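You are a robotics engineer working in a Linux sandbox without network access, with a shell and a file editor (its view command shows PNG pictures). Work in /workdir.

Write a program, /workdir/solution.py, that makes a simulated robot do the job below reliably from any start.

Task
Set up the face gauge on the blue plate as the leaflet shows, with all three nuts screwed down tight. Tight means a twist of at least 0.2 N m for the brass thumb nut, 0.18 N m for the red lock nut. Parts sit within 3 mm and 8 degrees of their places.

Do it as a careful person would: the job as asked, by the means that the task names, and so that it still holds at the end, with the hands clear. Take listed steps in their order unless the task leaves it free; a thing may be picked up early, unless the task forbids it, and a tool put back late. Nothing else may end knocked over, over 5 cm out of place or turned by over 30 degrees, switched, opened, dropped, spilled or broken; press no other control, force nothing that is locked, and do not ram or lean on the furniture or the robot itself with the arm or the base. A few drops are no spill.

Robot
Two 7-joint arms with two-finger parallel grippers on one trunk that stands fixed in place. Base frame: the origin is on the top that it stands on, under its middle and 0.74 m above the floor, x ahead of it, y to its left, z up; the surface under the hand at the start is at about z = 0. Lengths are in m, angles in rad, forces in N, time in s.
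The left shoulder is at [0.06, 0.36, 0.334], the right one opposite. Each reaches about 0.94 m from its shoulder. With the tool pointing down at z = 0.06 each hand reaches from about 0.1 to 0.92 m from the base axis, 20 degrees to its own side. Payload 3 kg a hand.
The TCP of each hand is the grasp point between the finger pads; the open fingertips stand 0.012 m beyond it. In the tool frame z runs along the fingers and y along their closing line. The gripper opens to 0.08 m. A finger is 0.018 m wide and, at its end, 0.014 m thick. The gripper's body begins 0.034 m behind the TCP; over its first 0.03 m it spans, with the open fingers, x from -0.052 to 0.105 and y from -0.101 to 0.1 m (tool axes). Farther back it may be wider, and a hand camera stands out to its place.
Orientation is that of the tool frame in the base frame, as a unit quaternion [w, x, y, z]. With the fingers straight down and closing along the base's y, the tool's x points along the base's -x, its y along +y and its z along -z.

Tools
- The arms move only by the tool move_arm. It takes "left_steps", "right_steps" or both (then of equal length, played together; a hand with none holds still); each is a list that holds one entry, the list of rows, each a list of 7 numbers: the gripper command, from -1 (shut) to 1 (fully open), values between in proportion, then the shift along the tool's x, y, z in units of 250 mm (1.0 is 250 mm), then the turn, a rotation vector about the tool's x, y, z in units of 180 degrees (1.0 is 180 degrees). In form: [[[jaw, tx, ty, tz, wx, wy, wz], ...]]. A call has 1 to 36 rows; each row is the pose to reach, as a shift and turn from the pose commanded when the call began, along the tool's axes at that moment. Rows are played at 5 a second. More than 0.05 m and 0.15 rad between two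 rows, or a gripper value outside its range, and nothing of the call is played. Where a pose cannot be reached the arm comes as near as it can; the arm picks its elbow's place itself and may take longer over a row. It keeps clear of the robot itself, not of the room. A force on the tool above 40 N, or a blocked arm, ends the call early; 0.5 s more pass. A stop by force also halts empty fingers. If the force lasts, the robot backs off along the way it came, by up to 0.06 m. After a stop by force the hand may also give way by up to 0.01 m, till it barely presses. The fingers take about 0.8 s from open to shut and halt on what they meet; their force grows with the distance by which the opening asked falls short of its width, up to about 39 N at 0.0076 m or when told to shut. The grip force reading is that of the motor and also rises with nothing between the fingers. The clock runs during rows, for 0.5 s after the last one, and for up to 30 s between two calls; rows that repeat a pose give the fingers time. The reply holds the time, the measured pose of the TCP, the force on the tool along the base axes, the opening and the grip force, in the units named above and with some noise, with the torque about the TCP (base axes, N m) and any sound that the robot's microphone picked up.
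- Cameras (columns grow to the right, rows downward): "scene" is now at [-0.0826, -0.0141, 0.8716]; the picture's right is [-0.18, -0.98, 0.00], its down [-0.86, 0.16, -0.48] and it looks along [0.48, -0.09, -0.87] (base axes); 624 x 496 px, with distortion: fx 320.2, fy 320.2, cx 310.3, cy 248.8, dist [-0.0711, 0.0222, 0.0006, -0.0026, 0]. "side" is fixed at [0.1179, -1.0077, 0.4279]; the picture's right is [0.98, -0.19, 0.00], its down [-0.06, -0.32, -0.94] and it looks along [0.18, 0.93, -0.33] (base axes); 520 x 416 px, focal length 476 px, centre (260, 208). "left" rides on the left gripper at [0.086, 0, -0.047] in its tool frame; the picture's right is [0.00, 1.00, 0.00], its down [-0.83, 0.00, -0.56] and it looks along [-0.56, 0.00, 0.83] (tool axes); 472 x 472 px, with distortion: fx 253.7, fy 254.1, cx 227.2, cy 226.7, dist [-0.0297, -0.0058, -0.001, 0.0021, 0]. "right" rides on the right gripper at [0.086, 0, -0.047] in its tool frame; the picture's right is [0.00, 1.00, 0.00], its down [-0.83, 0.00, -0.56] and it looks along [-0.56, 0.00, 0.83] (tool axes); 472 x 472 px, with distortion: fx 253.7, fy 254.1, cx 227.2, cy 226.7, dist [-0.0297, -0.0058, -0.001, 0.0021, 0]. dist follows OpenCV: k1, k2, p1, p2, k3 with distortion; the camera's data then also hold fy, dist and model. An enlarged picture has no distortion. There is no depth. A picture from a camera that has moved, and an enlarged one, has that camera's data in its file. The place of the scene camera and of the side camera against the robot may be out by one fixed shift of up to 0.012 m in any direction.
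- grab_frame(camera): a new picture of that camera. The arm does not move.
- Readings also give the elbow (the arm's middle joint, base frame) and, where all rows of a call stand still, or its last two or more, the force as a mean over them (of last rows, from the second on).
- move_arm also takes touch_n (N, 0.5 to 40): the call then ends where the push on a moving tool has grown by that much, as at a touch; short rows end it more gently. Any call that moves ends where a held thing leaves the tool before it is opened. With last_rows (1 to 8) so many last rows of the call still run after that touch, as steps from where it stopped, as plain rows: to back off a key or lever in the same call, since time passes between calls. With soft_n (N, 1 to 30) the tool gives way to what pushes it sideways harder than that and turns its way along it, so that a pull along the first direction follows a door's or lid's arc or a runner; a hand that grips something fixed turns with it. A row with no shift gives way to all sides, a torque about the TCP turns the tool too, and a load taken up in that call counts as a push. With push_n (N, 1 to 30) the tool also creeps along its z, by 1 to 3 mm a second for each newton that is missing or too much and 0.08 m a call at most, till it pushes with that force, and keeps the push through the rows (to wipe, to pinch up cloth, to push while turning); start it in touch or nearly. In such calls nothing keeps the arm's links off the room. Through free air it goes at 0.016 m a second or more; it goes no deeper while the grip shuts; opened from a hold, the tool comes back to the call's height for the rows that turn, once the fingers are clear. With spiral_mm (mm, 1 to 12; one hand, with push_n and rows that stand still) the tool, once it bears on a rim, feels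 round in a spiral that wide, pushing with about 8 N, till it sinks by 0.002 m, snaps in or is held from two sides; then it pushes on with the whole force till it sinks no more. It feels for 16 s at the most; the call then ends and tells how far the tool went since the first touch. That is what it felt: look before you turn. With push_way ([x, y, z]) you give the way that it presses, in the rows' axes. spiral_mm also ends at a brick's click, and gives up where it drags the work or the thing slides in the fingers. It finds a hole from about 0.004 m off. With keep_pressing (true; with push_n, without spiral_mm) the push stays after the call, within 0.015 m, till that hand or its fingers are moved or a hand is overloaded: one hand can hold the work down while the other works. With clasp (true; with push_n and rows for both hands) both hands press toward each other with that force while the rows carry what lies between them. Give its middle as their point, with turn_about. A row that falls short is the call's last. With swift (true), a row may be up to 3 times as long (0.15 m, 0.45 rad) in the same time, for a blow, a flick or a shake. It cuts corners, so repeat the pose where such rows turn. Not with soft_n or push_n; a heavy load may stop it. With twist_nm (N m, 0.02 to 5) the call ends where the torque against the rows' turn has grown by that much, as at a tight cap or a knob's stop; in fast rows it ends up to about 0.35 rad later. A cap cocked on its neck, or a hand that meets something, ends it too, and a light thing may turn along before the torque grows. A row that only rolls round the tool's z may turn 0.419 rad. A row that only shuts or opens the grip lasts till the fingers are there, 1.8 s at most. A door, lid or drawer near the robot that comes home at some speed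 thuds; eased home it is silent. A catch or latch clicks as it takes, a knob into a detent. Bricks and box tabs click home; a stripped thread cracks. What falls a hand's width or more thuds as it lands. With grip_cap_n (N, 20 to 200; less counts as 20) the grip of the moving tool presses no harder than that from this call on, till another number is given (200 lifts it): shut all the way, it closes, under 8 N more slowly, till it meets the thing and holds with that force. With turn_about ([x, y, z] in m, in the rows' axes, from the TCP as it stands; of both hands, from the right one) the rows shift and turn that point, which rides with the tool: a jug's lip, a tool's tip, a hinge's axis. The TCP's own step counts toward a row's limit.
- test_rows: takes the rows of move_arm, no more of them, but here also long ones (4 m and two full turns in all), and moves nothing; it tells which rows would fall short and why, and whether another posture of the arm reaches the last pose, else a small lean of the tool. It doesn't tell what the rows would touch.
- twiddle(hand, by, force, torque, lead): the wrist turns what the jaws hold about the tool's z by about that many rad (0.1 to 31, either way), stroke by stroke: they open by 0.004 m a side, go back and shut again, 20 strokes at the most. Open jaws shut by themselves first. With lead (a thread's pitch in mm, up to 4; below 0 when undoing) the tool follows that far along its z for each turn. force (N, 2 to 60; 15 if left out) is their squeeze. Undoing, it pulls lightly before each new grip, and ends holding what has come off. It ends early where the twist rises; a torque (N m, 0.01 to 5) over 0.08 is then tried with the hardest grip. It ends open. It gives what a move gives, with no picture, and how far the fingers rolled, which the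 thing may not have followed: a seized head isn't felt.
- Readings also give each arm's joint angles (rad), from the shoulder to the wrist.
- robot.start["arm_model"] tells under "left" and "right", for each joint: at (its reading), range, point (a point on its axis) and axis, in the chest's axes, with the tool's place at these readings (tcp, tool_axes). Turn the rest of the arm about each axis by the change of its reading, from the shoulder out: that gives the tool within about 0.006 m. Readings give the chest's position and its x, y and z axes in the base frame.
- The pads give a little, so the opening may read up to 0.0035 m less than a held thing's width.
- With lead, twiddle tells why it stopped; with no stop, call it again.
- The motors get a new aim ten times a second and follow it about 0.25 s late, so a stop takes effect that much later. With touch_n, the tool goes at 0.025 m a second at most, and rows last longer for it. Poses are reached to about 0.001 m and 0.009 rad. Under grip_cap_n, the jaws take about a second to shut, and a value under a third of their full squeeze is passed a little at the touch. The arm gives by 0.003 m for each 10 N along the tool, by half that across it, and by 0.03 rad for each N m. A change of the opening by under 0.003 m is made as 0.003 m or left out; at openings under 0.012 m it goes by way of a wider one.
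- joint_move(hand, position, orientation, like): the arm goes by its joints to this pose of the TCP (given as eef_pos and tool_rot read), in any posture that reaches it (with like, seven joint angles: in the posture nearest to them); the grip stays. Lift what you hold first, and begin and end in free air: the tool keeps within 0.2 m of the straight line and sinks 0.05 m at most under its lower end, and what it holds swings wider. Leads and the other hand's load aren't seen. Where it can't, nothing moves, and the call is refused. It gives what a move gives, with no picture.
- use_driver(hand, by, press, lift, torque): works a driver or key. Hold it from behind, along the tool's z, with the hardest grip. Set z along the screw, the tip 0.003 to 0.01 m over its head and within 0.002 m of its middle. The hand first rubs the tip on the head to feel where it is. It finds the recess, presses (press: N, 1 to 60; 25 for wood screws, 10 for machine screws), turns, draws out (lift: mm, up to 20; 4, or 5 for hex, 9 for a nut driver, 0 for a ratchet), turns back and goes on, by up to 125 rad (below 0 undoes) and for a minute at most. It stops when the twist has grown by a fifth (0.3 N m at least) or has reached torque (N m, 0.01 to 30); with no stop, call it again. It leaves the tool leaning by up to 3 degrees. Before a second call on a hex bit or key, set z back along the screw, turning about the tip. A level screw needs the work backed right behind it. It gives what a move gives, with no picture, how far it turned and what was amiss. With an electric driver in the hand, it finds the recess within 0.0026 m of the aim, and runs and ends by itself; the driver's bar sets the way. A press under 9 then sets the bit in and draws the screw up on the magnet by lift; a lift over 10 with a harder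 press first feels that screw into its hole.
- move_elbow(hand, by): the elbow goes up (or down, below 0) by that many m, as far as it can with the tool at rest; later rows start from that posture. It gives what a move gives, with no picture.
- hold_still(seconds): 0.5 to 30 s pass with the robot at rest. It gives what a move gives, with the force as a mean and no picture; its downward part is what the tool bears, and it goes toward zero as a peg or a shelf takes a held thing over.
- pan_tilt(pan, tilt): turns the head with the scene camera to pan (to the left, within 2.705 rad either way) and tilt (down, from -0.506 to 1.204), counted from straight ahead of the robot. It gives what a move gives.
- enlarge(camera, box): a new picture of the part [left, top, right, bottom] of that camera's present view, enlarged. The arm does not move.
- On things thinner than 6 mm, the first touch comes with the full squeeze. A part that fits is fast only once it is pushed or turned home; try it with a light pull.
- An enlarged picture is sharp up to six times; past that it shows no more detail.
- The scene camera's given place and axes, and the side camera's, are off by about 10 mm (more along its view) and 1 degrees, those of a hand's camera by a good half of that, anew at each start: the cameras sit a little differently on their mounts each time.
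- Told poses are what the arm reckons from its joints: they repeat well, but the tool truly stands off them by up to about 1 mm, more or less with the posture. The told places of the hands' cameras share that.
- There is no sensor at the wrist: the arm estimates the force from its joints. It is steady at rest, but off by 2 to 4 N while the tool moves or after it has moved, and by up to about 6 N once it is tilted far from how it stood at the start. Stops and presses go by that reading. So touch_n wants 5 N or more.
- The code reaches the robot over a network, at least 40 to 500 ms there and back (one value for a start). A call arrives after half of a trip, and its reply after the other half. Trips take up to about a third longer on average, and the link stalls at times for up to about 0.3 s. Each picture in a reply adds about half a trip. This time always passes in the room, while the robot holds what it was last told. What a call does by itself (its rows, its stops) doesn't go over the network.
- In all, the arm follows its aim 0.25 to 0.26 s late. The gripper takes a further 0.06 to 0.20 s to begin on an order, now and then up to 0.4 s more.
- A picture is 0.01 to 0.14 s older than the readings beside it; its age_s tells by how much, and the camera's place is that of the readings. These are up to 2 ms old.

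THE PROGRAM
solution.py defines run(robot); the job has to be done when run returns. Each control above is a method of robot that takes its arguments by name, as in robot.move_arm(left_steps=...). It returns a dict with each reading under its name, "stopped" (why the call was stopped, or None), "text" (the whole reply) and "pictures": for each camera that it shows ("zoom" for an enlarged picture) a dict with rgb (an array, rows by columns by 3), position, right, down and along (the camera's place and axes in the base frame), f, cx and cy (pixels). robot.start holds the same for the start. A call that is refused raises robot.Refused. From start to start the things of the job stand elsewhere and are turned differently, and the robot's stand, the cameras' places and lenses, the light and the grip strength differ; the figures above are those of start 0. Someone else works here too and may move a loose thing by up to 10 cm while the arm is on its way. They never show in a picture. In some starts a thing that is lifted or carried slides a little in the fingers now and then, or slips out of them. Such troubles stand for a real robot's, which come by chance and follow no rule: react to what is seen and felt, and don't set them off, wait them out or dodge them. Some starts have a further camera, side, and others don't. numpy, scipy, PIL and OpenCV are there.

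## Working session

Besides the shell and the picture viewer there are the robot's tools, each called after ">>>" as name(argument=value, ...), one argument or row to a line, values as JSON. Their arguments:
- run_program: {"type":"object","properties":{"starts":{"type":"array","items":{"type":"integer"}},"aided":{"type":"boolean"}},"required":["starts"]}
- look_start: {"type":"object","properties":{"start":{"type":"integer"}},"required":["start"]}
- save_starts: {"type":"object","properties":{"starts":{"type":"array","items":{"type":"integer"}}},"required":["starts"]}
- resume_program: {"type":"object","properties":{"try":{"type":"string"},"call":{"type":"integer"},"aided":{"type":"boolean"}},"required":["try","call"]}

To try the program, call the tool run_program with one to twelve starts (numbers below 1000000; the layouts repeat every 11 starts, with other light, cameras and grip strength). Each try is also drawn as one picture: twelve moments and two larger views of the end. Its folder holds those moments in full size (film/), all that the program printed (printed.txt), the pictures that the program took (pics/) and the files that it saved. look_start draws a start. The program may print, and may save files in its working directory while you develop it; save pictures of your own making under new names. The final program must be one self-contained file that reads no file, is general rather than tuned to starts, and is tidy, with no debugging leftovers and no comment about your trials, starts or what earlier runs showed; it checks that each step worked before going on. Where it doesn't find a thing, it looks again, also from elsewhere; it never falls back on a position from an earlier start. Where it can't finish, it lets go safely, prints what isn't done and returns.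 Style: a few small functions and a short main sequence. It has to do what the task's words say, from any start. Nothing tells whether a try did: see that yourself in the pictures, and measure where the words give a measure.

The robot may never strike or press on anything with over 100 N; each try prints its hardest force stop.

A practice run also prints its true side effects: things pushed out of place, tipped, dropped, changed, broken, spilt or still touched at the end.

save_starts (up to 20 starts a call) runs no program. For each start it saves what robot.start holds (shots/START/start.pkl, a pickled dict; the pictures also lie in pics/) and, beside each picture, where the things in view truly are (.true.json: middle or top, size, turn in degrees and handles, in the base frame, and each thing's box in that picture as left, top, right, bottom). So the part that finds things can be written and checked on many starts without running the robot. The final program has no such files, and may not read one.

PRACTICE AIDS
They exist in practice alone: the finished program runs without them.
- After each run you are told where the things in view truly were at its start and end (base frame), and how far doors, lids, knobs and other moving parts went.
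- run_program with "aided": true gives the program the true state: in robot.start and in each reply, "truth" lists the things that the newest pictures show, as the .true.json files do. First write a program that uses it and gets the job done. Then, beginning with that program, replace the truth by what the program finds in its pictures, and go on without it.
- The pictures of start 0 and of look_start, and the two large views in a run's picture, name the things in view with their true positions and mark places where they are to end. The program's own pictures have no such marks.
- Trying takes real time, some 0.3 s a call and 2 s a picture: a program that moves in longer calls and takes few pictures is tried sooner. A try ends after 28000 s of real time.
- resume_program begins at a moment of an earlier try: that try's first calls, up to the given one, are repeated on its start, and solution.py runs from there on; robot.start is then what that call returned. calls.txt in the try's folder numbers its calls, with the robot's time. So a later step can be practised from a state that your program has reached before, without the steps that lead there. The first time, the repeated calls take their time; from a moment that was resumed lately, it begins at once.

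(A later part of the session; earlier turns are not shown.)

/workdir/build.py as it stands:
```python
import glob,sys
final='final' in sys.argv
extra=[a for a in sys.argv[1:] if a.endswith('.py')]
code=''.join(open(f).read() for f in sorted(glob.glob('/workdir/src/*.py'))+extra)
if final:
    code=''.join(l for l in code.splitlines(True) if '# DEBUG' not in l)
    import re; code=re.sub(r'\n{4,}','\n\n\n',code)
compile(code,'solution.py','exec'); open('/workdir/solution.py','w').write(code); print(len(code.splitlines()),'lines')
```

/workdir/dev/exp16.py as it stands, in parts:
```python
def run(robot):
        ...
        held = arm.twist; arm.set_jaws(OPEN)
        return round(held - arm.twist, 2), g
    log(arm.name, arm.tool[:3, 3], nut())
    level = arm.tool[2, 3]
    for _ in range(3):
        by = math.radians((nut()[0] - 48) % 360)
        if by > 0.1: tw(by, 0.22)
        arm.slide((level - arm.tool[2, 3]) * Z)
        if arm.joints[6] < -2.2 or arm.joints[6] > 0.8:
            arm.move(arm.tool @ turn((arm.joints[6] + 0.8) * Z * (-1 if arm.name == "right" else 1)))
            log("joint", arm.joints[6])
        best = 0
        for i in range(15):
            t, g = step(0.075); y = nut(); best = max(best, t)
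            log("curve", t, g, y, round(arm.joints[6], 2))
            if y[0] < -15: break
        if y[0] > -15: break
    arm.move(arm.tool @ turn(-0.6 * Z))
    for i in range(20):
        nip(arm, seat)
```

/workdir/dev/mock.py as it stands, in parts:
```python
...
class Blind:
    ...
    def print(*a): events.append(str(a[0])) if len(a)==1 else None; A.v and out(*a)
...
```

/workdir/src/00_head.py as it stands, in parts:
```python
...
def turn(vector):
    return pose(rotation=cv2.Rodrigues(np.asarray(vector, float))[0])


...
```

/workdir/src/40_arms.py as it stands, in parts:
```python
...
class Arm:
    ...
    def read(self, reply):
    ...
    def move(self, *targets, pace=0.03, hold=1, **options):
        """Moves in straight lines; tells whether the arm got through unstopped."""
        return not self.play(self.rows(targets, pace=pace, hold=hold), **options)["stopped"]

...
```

```bash
cd /workdir && python - <<'EOF'
import json,glob
f=sorted(glob.glob('/workdir/shots/*/pics/*scene*.true.json'))[0]
print(open(f).read()[:500])
EOF
python - <<'EOF'
s=open('/workdir/dev/exp16.py').read()
s=s.replace('''        if arm.joints[6] < -2.2 or arm.joints[6] > 0.8:
            arm.move(arm.tool @ turn((arm.joints[6] + 0.8) * Z * (-1 if arm.name == "right" else 1)))
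            log("joint", arm.joints[6])
''','''        j = arm.joints[6]; arm.move(arm.tool @ turn(-0.1 * Z)); way = math.copysign(1, j - arm.joints[6])
        arm.move(arm.tool @ turn((-0.8 - 0.6 * way - arm.joints[6]) * way * Z))
        log("joint", j, way, arm.joints[6])
''')
open('/workdir/dev/exp16.py','w').write(s)
EOF
python build.py dev/model.py dev/exp16.py
```

```text
{"time_s": 0.0, "things": [{"name": "rest button", "centre": [0.146, 0.073, 0.012], "size": [0.012, 0.012, 0.024], "yaw": 83.0, "tilt": 0, "foot_top_z": [0.0, 0.024]}, {"name": "rest button", "centre": [0.204, -0.111, 0.012], "size": [0.012, 0.012, 0.024], "yaw": -16.0, "tilt": 0, "foot_top_z": [0.0, 0.024]}, {"name": "rest button", "centre": [0.353, 0.063, 0.006], "size": [0.012, 0.012, 0.024], "yaw": 91.0, "tilt": 90, "foot_top_z": [-0.002, 0.014], "box": [258, 262, 262, 269]}, {"name": "centr
2393 lines
```

>>> resume_program(
  try="041_start7008",
  call=376,
  aided=true,
)

```text
start 7008: the program ran to its end; ended at 1063 s after 188 calls; force stops 0; side effects: none; picture: runs/042_start7008/film.png
truly, at the start (base frame, m): rest button middle [0.135, 0.172, 0.012], turned 163.0 degrees; rest button middle [0.457, 0.045, 0.012], turned -16.0 degrees; rest button middle [0.412, 0.122, 0.012], turned -98.0 degrees; centring pilot middle [0.426, 0.324, 0.025], turned -140.0 degrees; green-banded ring middle [0.132, -0.081, 0.008], turned 12.0 degrees; riser sleeve middle [0.398, -0.341, 0.014], turned -44.0 degrees; strap clamp middle [0.116, 0.083, 0.006], turned 141.0 degrees; riser sleeve middle [0.212, -0.268, 0.014], turned 145.0 degrees; strap clamp middle [0.373, -0.239, 0.006], turned 159.0 degrees; square column middle [0.269, 0.181, 0.056], turned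 -88.0 degrees; dial gauge middle [0.449, -0.063, 0.015], turned 174.0 degrees; brass thumb nut middle [0.2, -0.056, 0.008], turned 37.0 degrees; brass thumb nut middle [0.366, -0.419, 0.008], turned 122.0 degrees; red lock nut middle [0.191, -0.199, 0.008], turned -117.0 degrees; leaflet middle [0.628, -0.076, 0.133], turned -91.0 degrees; dial stand middle [0.425, 0.19, 0.025], turned -90.0 degrees
truly, at the end (base frame, m): rest button middle [0.285, -0.027, 0.022], turned 147.0 degrees; rest button middle [0.315, -0.01, 0.022], turned -89.0 degrees; rest button middle [0.285, 0.007, 0.022], turned -173.0 degrees; centring pilot middle [0.295, -0.01, 0.032], turned -140.0 degrees; green-banded ring middle [0.295, -0.01, 0.042], turned 42.0 degrees; riser sleeve middle [0.295, -0.06, 0.036], turned -45.0 degrees; strap clamp middle [0.294, -0.06, 0.055], turned -90.0 degrees; riser sleeve middle [0.295, 0.04, 0.036], turned 158.0 degrees; strap clamp middle [0.295, 0.04, 0.055], turned 87.0 degrees; square column middle [0.269, 0.181, 0.056], turned -88.0 degrees; dial gauge middle [0.449, -0.063, 0.015], turned 174.0 degrees; brass thumb nut middle [0.295, 0.04, 0.068], turned -4.0 degrees; brass thumb nut middle [0.366, -0.419, 0.008], turned 122.0 degrees; red lock nut middle [0.191, -0.199, 0.008], turned -117.0 degrees; pin rack middle [0.244, 0.196, 0.011], turned -88.0 degrees; dial stand middle [0.425, 0.19, 0.025], turned -90.0 degrees
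```

```bash
cd /workdir && cp dev/bak/solution_run041.py solution.py; cut -c1-200 runs/042_start7008/log.txt
```

```text
[ 815|  2] left [0.2949, 0.0413, 0.0763] (149.0, 0.068)
[ 857|  2] tw 1.7628 0.22 15 [0.2947, 0.0411, 0.076] -3.03 ['fingers rolled: 1.763', 'strokes: 2'] (48.0, 0.068)
[ 865|  2] joint -3.028 -1.0 -0.576
[ 873|  2] curve -0.04 24.1 (43.0, 0.068) -0.64
[ 882|  2] curve 0.03 23.7 (39.0, 0.068) -0.71
[ 891|  2] curve 0.05 23.8 (35.0, 0.068) -0.77
[ 899|  2] curve 0.04 24.1 (31.0, 0.068) -0.84
[ 908|  2] curve 0.03 23.8 (26.0, 0.068) -0.9
[ 916|  2] curve 0.03 24.5 (22.0, 0.068) -0.97
[ 923|  2] curve 0.07 23.9 (18.0, 0.068) -1.04
[ 930|  2] curve 0.26 23.5 (13.0, 0.068) -1.1
[ 938|  2] curve 0.1 24.0 (13.0, 0.068) -1.16
[ 945|  2] curve 0.07 24.1 (13.0, 0.068) -1.23
[ 953|  2] curve 0.06 24.0 (12.0, 0.068) -1.3
[ 961|  2] curve 0.19 24.2 (9.0, 0.068) -1.35
[ 970|  2] curve 0.18 23.8 (6.0, 0.068) -1.42
[ 979|  2] curve 0.39 23.8 (3.0, 0.068) -1.48
[ 986|  2] curve 0.31 24.2 (3.0, 0.068) -1.56
[ 997|  2] nip -0.993 24.0 None [-0.2, -1.0, 1.5]
[1001|  2]   twist 0.0399 [('str', -90.0), ('str', 88.0), ('squ', -88.0), ('bra', 3.0), ('bra', 122.0), ('red', -117.0)]
[1011|  2] nip -0.956 24.0 None [1.7, 1.0, 1.8]
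[1014|  2]   twist -0.0301 [('str', -90.0), ('str', 88.0), ('squ', -88.0), ('bra', 2.0), ('bra', 122.0), ('red', -117.0)]
[1025|  2] nip -0.923 24.3 None [-1.5, 0.6, 4.5]
[1028|  2]   twist 0.0702 [('str', -90.0), ('str', 88.0), ('squ', -88.0), ('bra', 2.0), ('bra', 122.0), ('red', -117.0)]
[1039|  2] nip -0.864 23.4 None [1.6, -0.3, -0.3]
[1042|  2]   twist 0.09 [('str', -90.0), ('str', 88.0), ('squ', -88.0), ('bra', 1.0), ('bra', 122.0), ('red', -117.0)]
[1052|  2] nip -0.822 24.0 None [0.2, -0.5, 0.2]
[1055|  2]   twist 0.2101 [('str', -90.0), ('str', 88.0), ('squ', -88.0), ('bra', 1.0), ('bra', 122.0), ('red', -117.0)]
[1064|  2] nip -0.771 23.9 None [-1.0, 0.3, 0.9]
[1067|  2]   twist 0.1703 [('str', -90.0), ('str', 88.0), ('squ', -88.0), ('bra', 0.0), ('bra', 122.0), ('red', -117.0)]
[1079|  2] nip -0.731 23.5 None [1.2, -2.5, 0.3]
[1082|  2]   twist 0.2 [('str', -90.0), ('str', 88.0), ('squ', -88.0), ('bra', 0.0), ('bra', 122.0), ('red', -117.0)]
[1091|  2] nip -0.689 23.7 None [-1.8, 2.4, 2.1]
[1095|  2]   twist 0.2098 [('str', -90.0), ('str', 88.0), ('squ', -88.0), ('bra', -1.0), ('bra', 122.0), ('red', -117.0)]
[1106|  2] nip -0.642 24.2 None [0.1, 1.4, -0.3]
[1109|  2]   twist 0.2804 [('str', -90.0), ('str', 88.0), ('squ', -88.0), ('bra', -1.0), ('bra', 122.0), ('red', -117.0)]
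[1120|  2] nip -0.6 23.9 None [-1.7, 0.5, 2.6]
[1124|  2]   twist 0.2101 [('str', -90.0), ('str', 88.0), ('squ', -88.0), ('bra', -1.0), ('bra', 122.0), ('red', -117.0)]
[1136|  2] nip -0.564 24.1 None [-1.4, 0.0, 0.6]
[1140|  3]   twist -0.0104 [('str', -90.0), ('str', 88.0), ('squ', -88.0), ('bra', -2.0), ('bra', 122.0), ('red', -117.0)]
[1150|  3] nip -0.524 24.2 None [-1.9, 1.7, 1.1]
[1154|  3]   twist 0.0197 [('str', -90.0), ('str', 88.0), ('squ', -88.0), ('bra', -2.0), ('bra', 122.0), ('red', -117.0)]
[1167|  3] nip -0.476 23.7 None [-0.6, 2.1, 2.0]
[1170|  3]   twist 0.0899 [('str', -90.0), ('str', 87.0), ('squ', -88.0), ('bra', -2.0), ('bra', 122.0), ('red', -117.0)]
[1180|  3] nip -0.431 23.8 None [-1.3, 0.4, 0.2]
[1184|  3]   twist 0.1703 [('str', -90.0), ('str', 87.0), ('squ', -88.0), ('bra', -3.0), ('bra', 122.0), ('red', -117.0)]
[1194|  3] nip -0.391 23.7 None [1.2, -0.1, 0.9]
[1198|  3]   twist 0.1999 [('str', -90.0), ('str', 87.0), ('squ', -88.0), ('bra', -3.0), ('bra', 122.0), ('red', -117.0)]
[1206|  3] nip -0.344 23.6 None [0.6, 3.1, 1.2]
[1210|  3]   twist 0.2494 [('str', -90.0), ('str', 87.0), ('squ', -88.0), ('bra', -3.0), ('bra', 122.0), ('red', -117.0)]
[1221|  3] nip -0.3 23.7 None [-1.5, 0.8, 0.5]
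[1225|  3]   twist 0.2399 [('str', -90.0), ('str', 87.0), ('squ', -88.0), ('bra', -4.0), ('bra', 122.0), ('red', -117.0)]
[1235|  3] nip -0.255 23.8 None [-0.1, 1.2, 0.7]
[1239|  3]   twist 0.2599 [('str', -90.0), ('str', 87.0), ('squ', -88.0), ('bra', -4.0), ('bra', 122.0), ('red', -117.0)]
[1247|  3] nip -0.208 23.2 None [-0.6, -0.1, -0.1]
[1250|  3]   twist 0.3601 [('str', -90.0), ('str', 87.0), ('squ', -88.0), ('bra', -4.0), ('bra', 122.0), ('red', -117.0)]
[1260|  3] nip -0.169 23.9 None [0.4, -1.1, 1.9]
[1263|  3]   twist -0.1001 [('str', -90.0), ('str', 87.0), ('squ', -88.0), ('bra', -4.0), ('bra', 122.0), ('red', -117.0)]
```

```bash
cd /workdir; cat dev/pics.py; ls runs/041_start7016/pics | grep png | head -70 | tr '\n' ' '; echo; for s in 7007 7016; do ls runs/041_start$s/pics | grep png | tail -4 | tr '\n' ' '; echo; done
```

```text
# python dev/pics.py RUNDIR N N ... -> /tmp/s.png (pictures by the number in their file name)
import sys,glob,cv2,numpy as np
ims=[]
for n in sys.argv[2:]:
    f=glob.glob(f'{sys.argv[1]}/pics/{int(n):03d}_*.png')[0]; im=cv2.resize(cv2.imread(f),(472,472)); cv2.putText(im,n,(5,20),0,0.7,(0,255,255),2); ims.append(im)
while len(ims)%3 and len(ims)>3: ims.append(np.zeros_like(ims[0]))
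cv2.imwrite('/tmp/s.png',np.vstack([np.hstack(ims[i:i+3]) for i in range(0,len(ims),3)]))
000_left.png 000_right.png 000_scene.png 000_side.png 007_scene.png 008_zoom.png 009_zoom.png 010_zoom.png 011_zoom.png 012_zoom.png 013_zoom.png 018_zoom.png 022_zoom.png 026_zoom.png 034_zoom.png 037_zoom.png 041_zoom.png 046_zoom.png 059_zoom.png 062_zoom.png 070_zoom.png 072_zoom.png 077_zoom.png 094_zoom.png 096_zoom.png 105_zoom.png 108_zoom.png 114_zoom.png 128_zoom.png 130_zoom.png 143_zoom.png 145_zoom.png 150_zoom.png 161_zoom.png 163_zoom.png 177_zoom.png 179_zoom.png 188_zoom.png 206_zoom.png 208_zoom.png 216_zoom.png 218_zoom.png 225_zoom.png 240_zoom.png 242_zoom.png 253_zoom.png 255_zoom.png 265_zoom.png 277_zoom.png 279_zoom.png 290_zoom.png 292_zoom.png 299_zoom.png 314_zoom.png 316_zoom.png 328_zoom.png 330_zoom.png 338_zoom.png 349_zoom.png 351_zoom.png 364_zoom.png 366_zoom.png 372_zoom.png 386_zoom.png 388_zoom.png 449_zoom.png 452_zoom.png 457_zoom.png 471_zoom.png 473_zoom.png 
804_zoom.png 862_zoom.png 864_zoom.png 867_zoom.png 
640_zoom.png 700_zoom.png 702_zoom.png 704_zoom.png 
```

```bash
cd /workdir && python - <<'EOF'
import glob
from PIL import Image, ImageDraw
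sheet=Image.new('RGB',(4*400,3*400))
for i,s in enumerate(range(7007,7018)):
    f=sorted(glob.glob(f'runs/041_start{s}/pics/*.png'))[-1]
    im=Image.open(f).convert('RGB'); im.thumbnail((400,400)); ImageDraw.Draw(im).text((4,4),f"{s} {f.split('/')[-1]}",fill=(255,255,0))
    sheet.paste(im,((i%4)*400,(i//4)*400))
sheet.save('/tmp/ends041.png')
EOF
```

```text
(no output)
```

View /tmp/ends041.png

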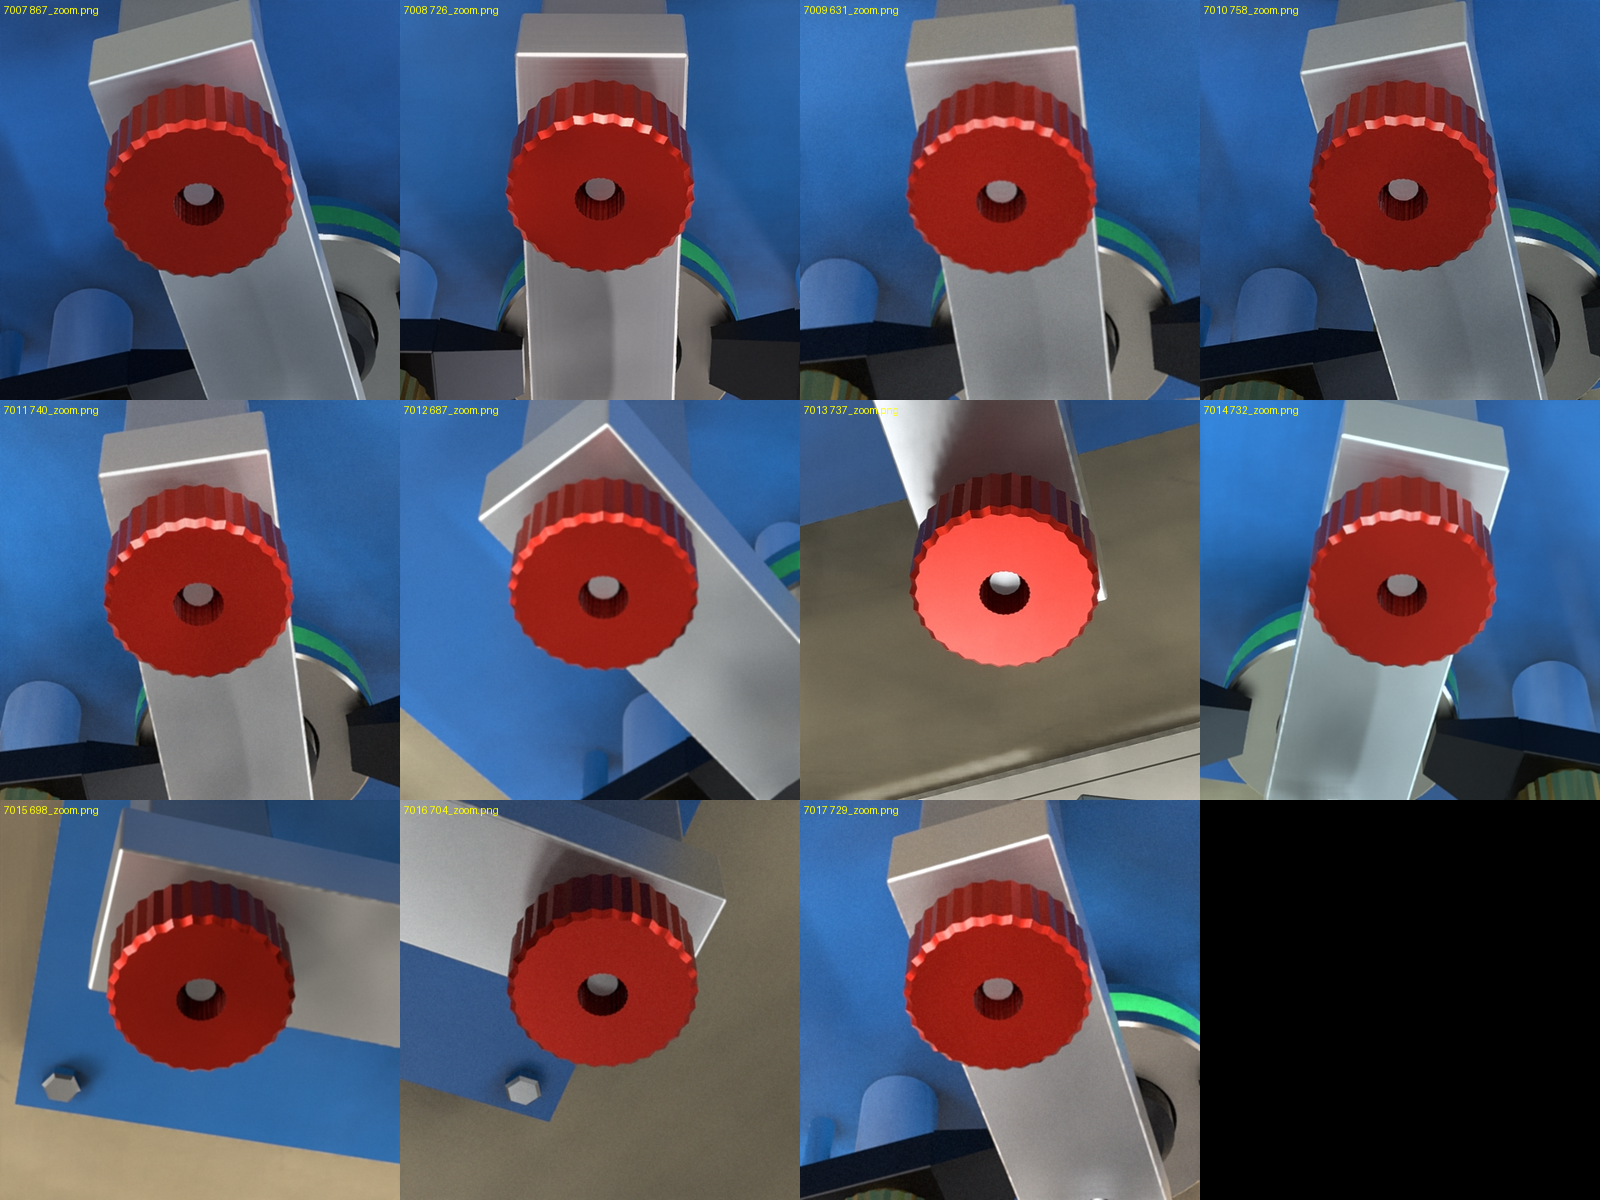

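```bash
cd /workdir && python dev/pics.py runs/041_start7016 130 143 145 161 163 177
```

```text
(no output)
```

View /tmp/s.png

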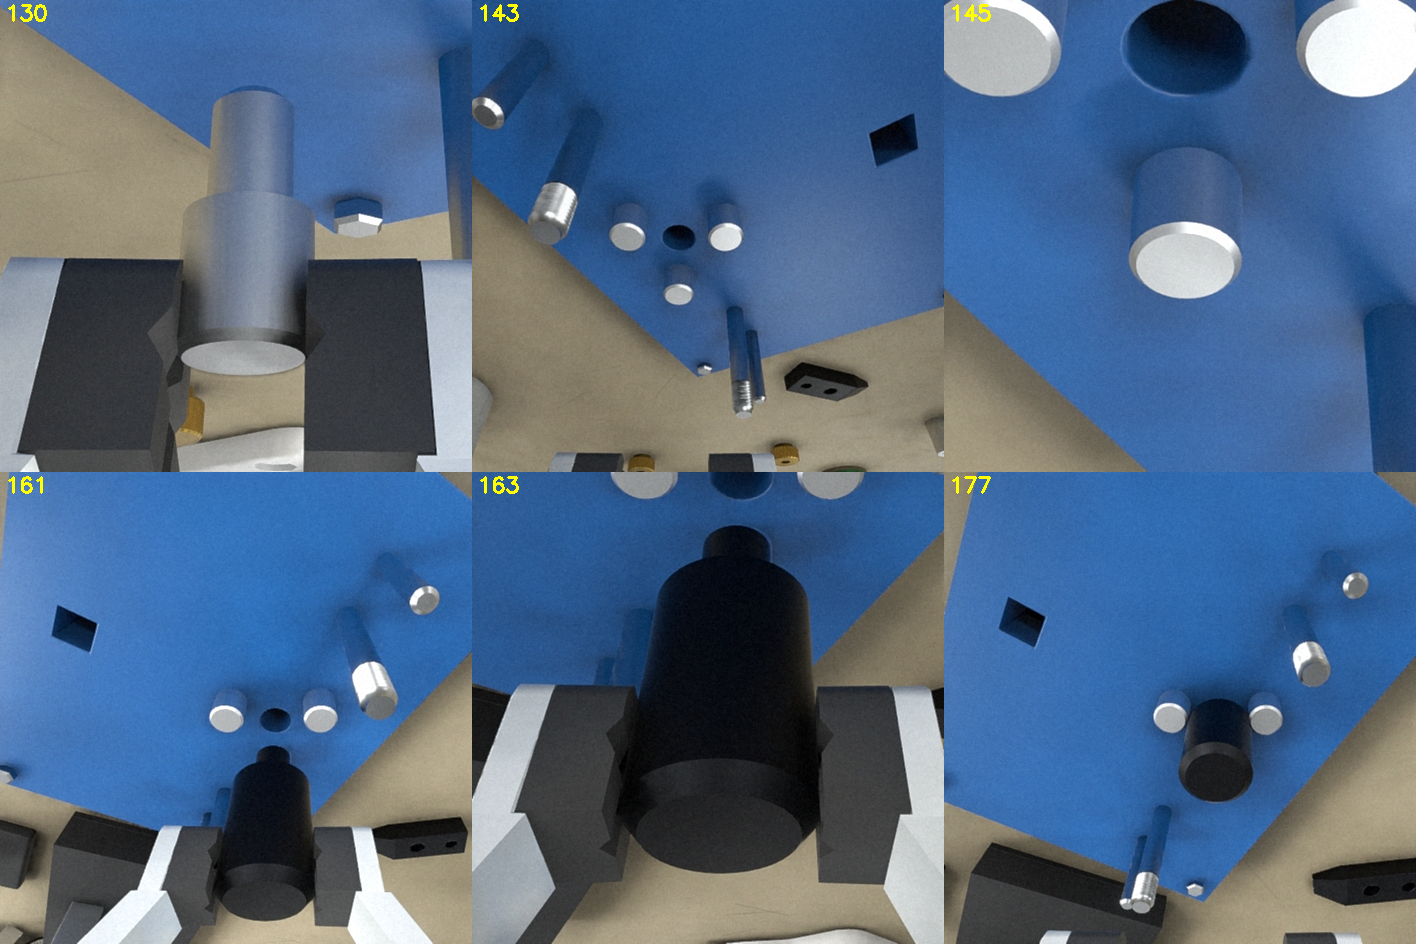

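```bash
cd /workdir && cmp solution.py runs/041_start7017/solution.py && echo "identical to the tried file"; grep -nE "DEBUG|open\(|pickle|truth|MODEL =|start [0-9]" solution.py; python -c "import ast;ast.parse(open('solution.py').read());print('parses')"; tail -45 solution.py
```

```text
identical to the tried file
parses
                deliver(bench, bench.holder(), seat)
            elif bench.doubt is not None or not bench.loose(seat.kind):
                find_again(bench, seat)
            else:
                fetch(bench, seat)
        except (Trouble, bench.robot.Refused) as error:
            trouble = error
            print(f"{seat.kind.name}: {error}")
        if seat.thing:
            bench.barred.clear()
            bench.unsure = []
            return
    raise Trouble(f"the {seat.kind.name} could not be fitted")


def clear_away(bench):
    """Lays down whatever is still held, at the worst straight below the hand, and takes both hands away from the work."""
    for attempt in range(4):
        try:
            arm = bench.holder()
            if arm and attempt < 2:
                put_down(bench, arm)
            elif arm:
                arm.slide(-arm.tool[2, 3] * Z, pace=0.02, touch_n=8)
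                leave(arm, 10 * MM)
            for arm in bench.arms:
                bench.park(arm)
            return
        except (Trouble, bench.robot.Refused) as error:
            print(error)


def run(robot):
    bench = Bench(robot)
    seats = [seat for step in leaflet_steps() for seat in step]
    try:
        get_bearings(bench)
        for seat in seats:
            install(bench, seat)
    except (Trouble, robot.Refused) as error:
        print(error)
    clear_away(bench)
    undone = [f"a {seat.kind.name} is not {'tight' if seat.thing else 'fitted'}" for seat in seats if seat.borne < seat.twist or not seat.thing]
    print("Twist of the nuts in N m:", ", ".join(f"{seat.borne:.2f}" for seat in seats if seat.lead))
    print("Not done: " + "; ".join(undone) if undone else "The face gauge is set up and its three nuts are tight.")
```

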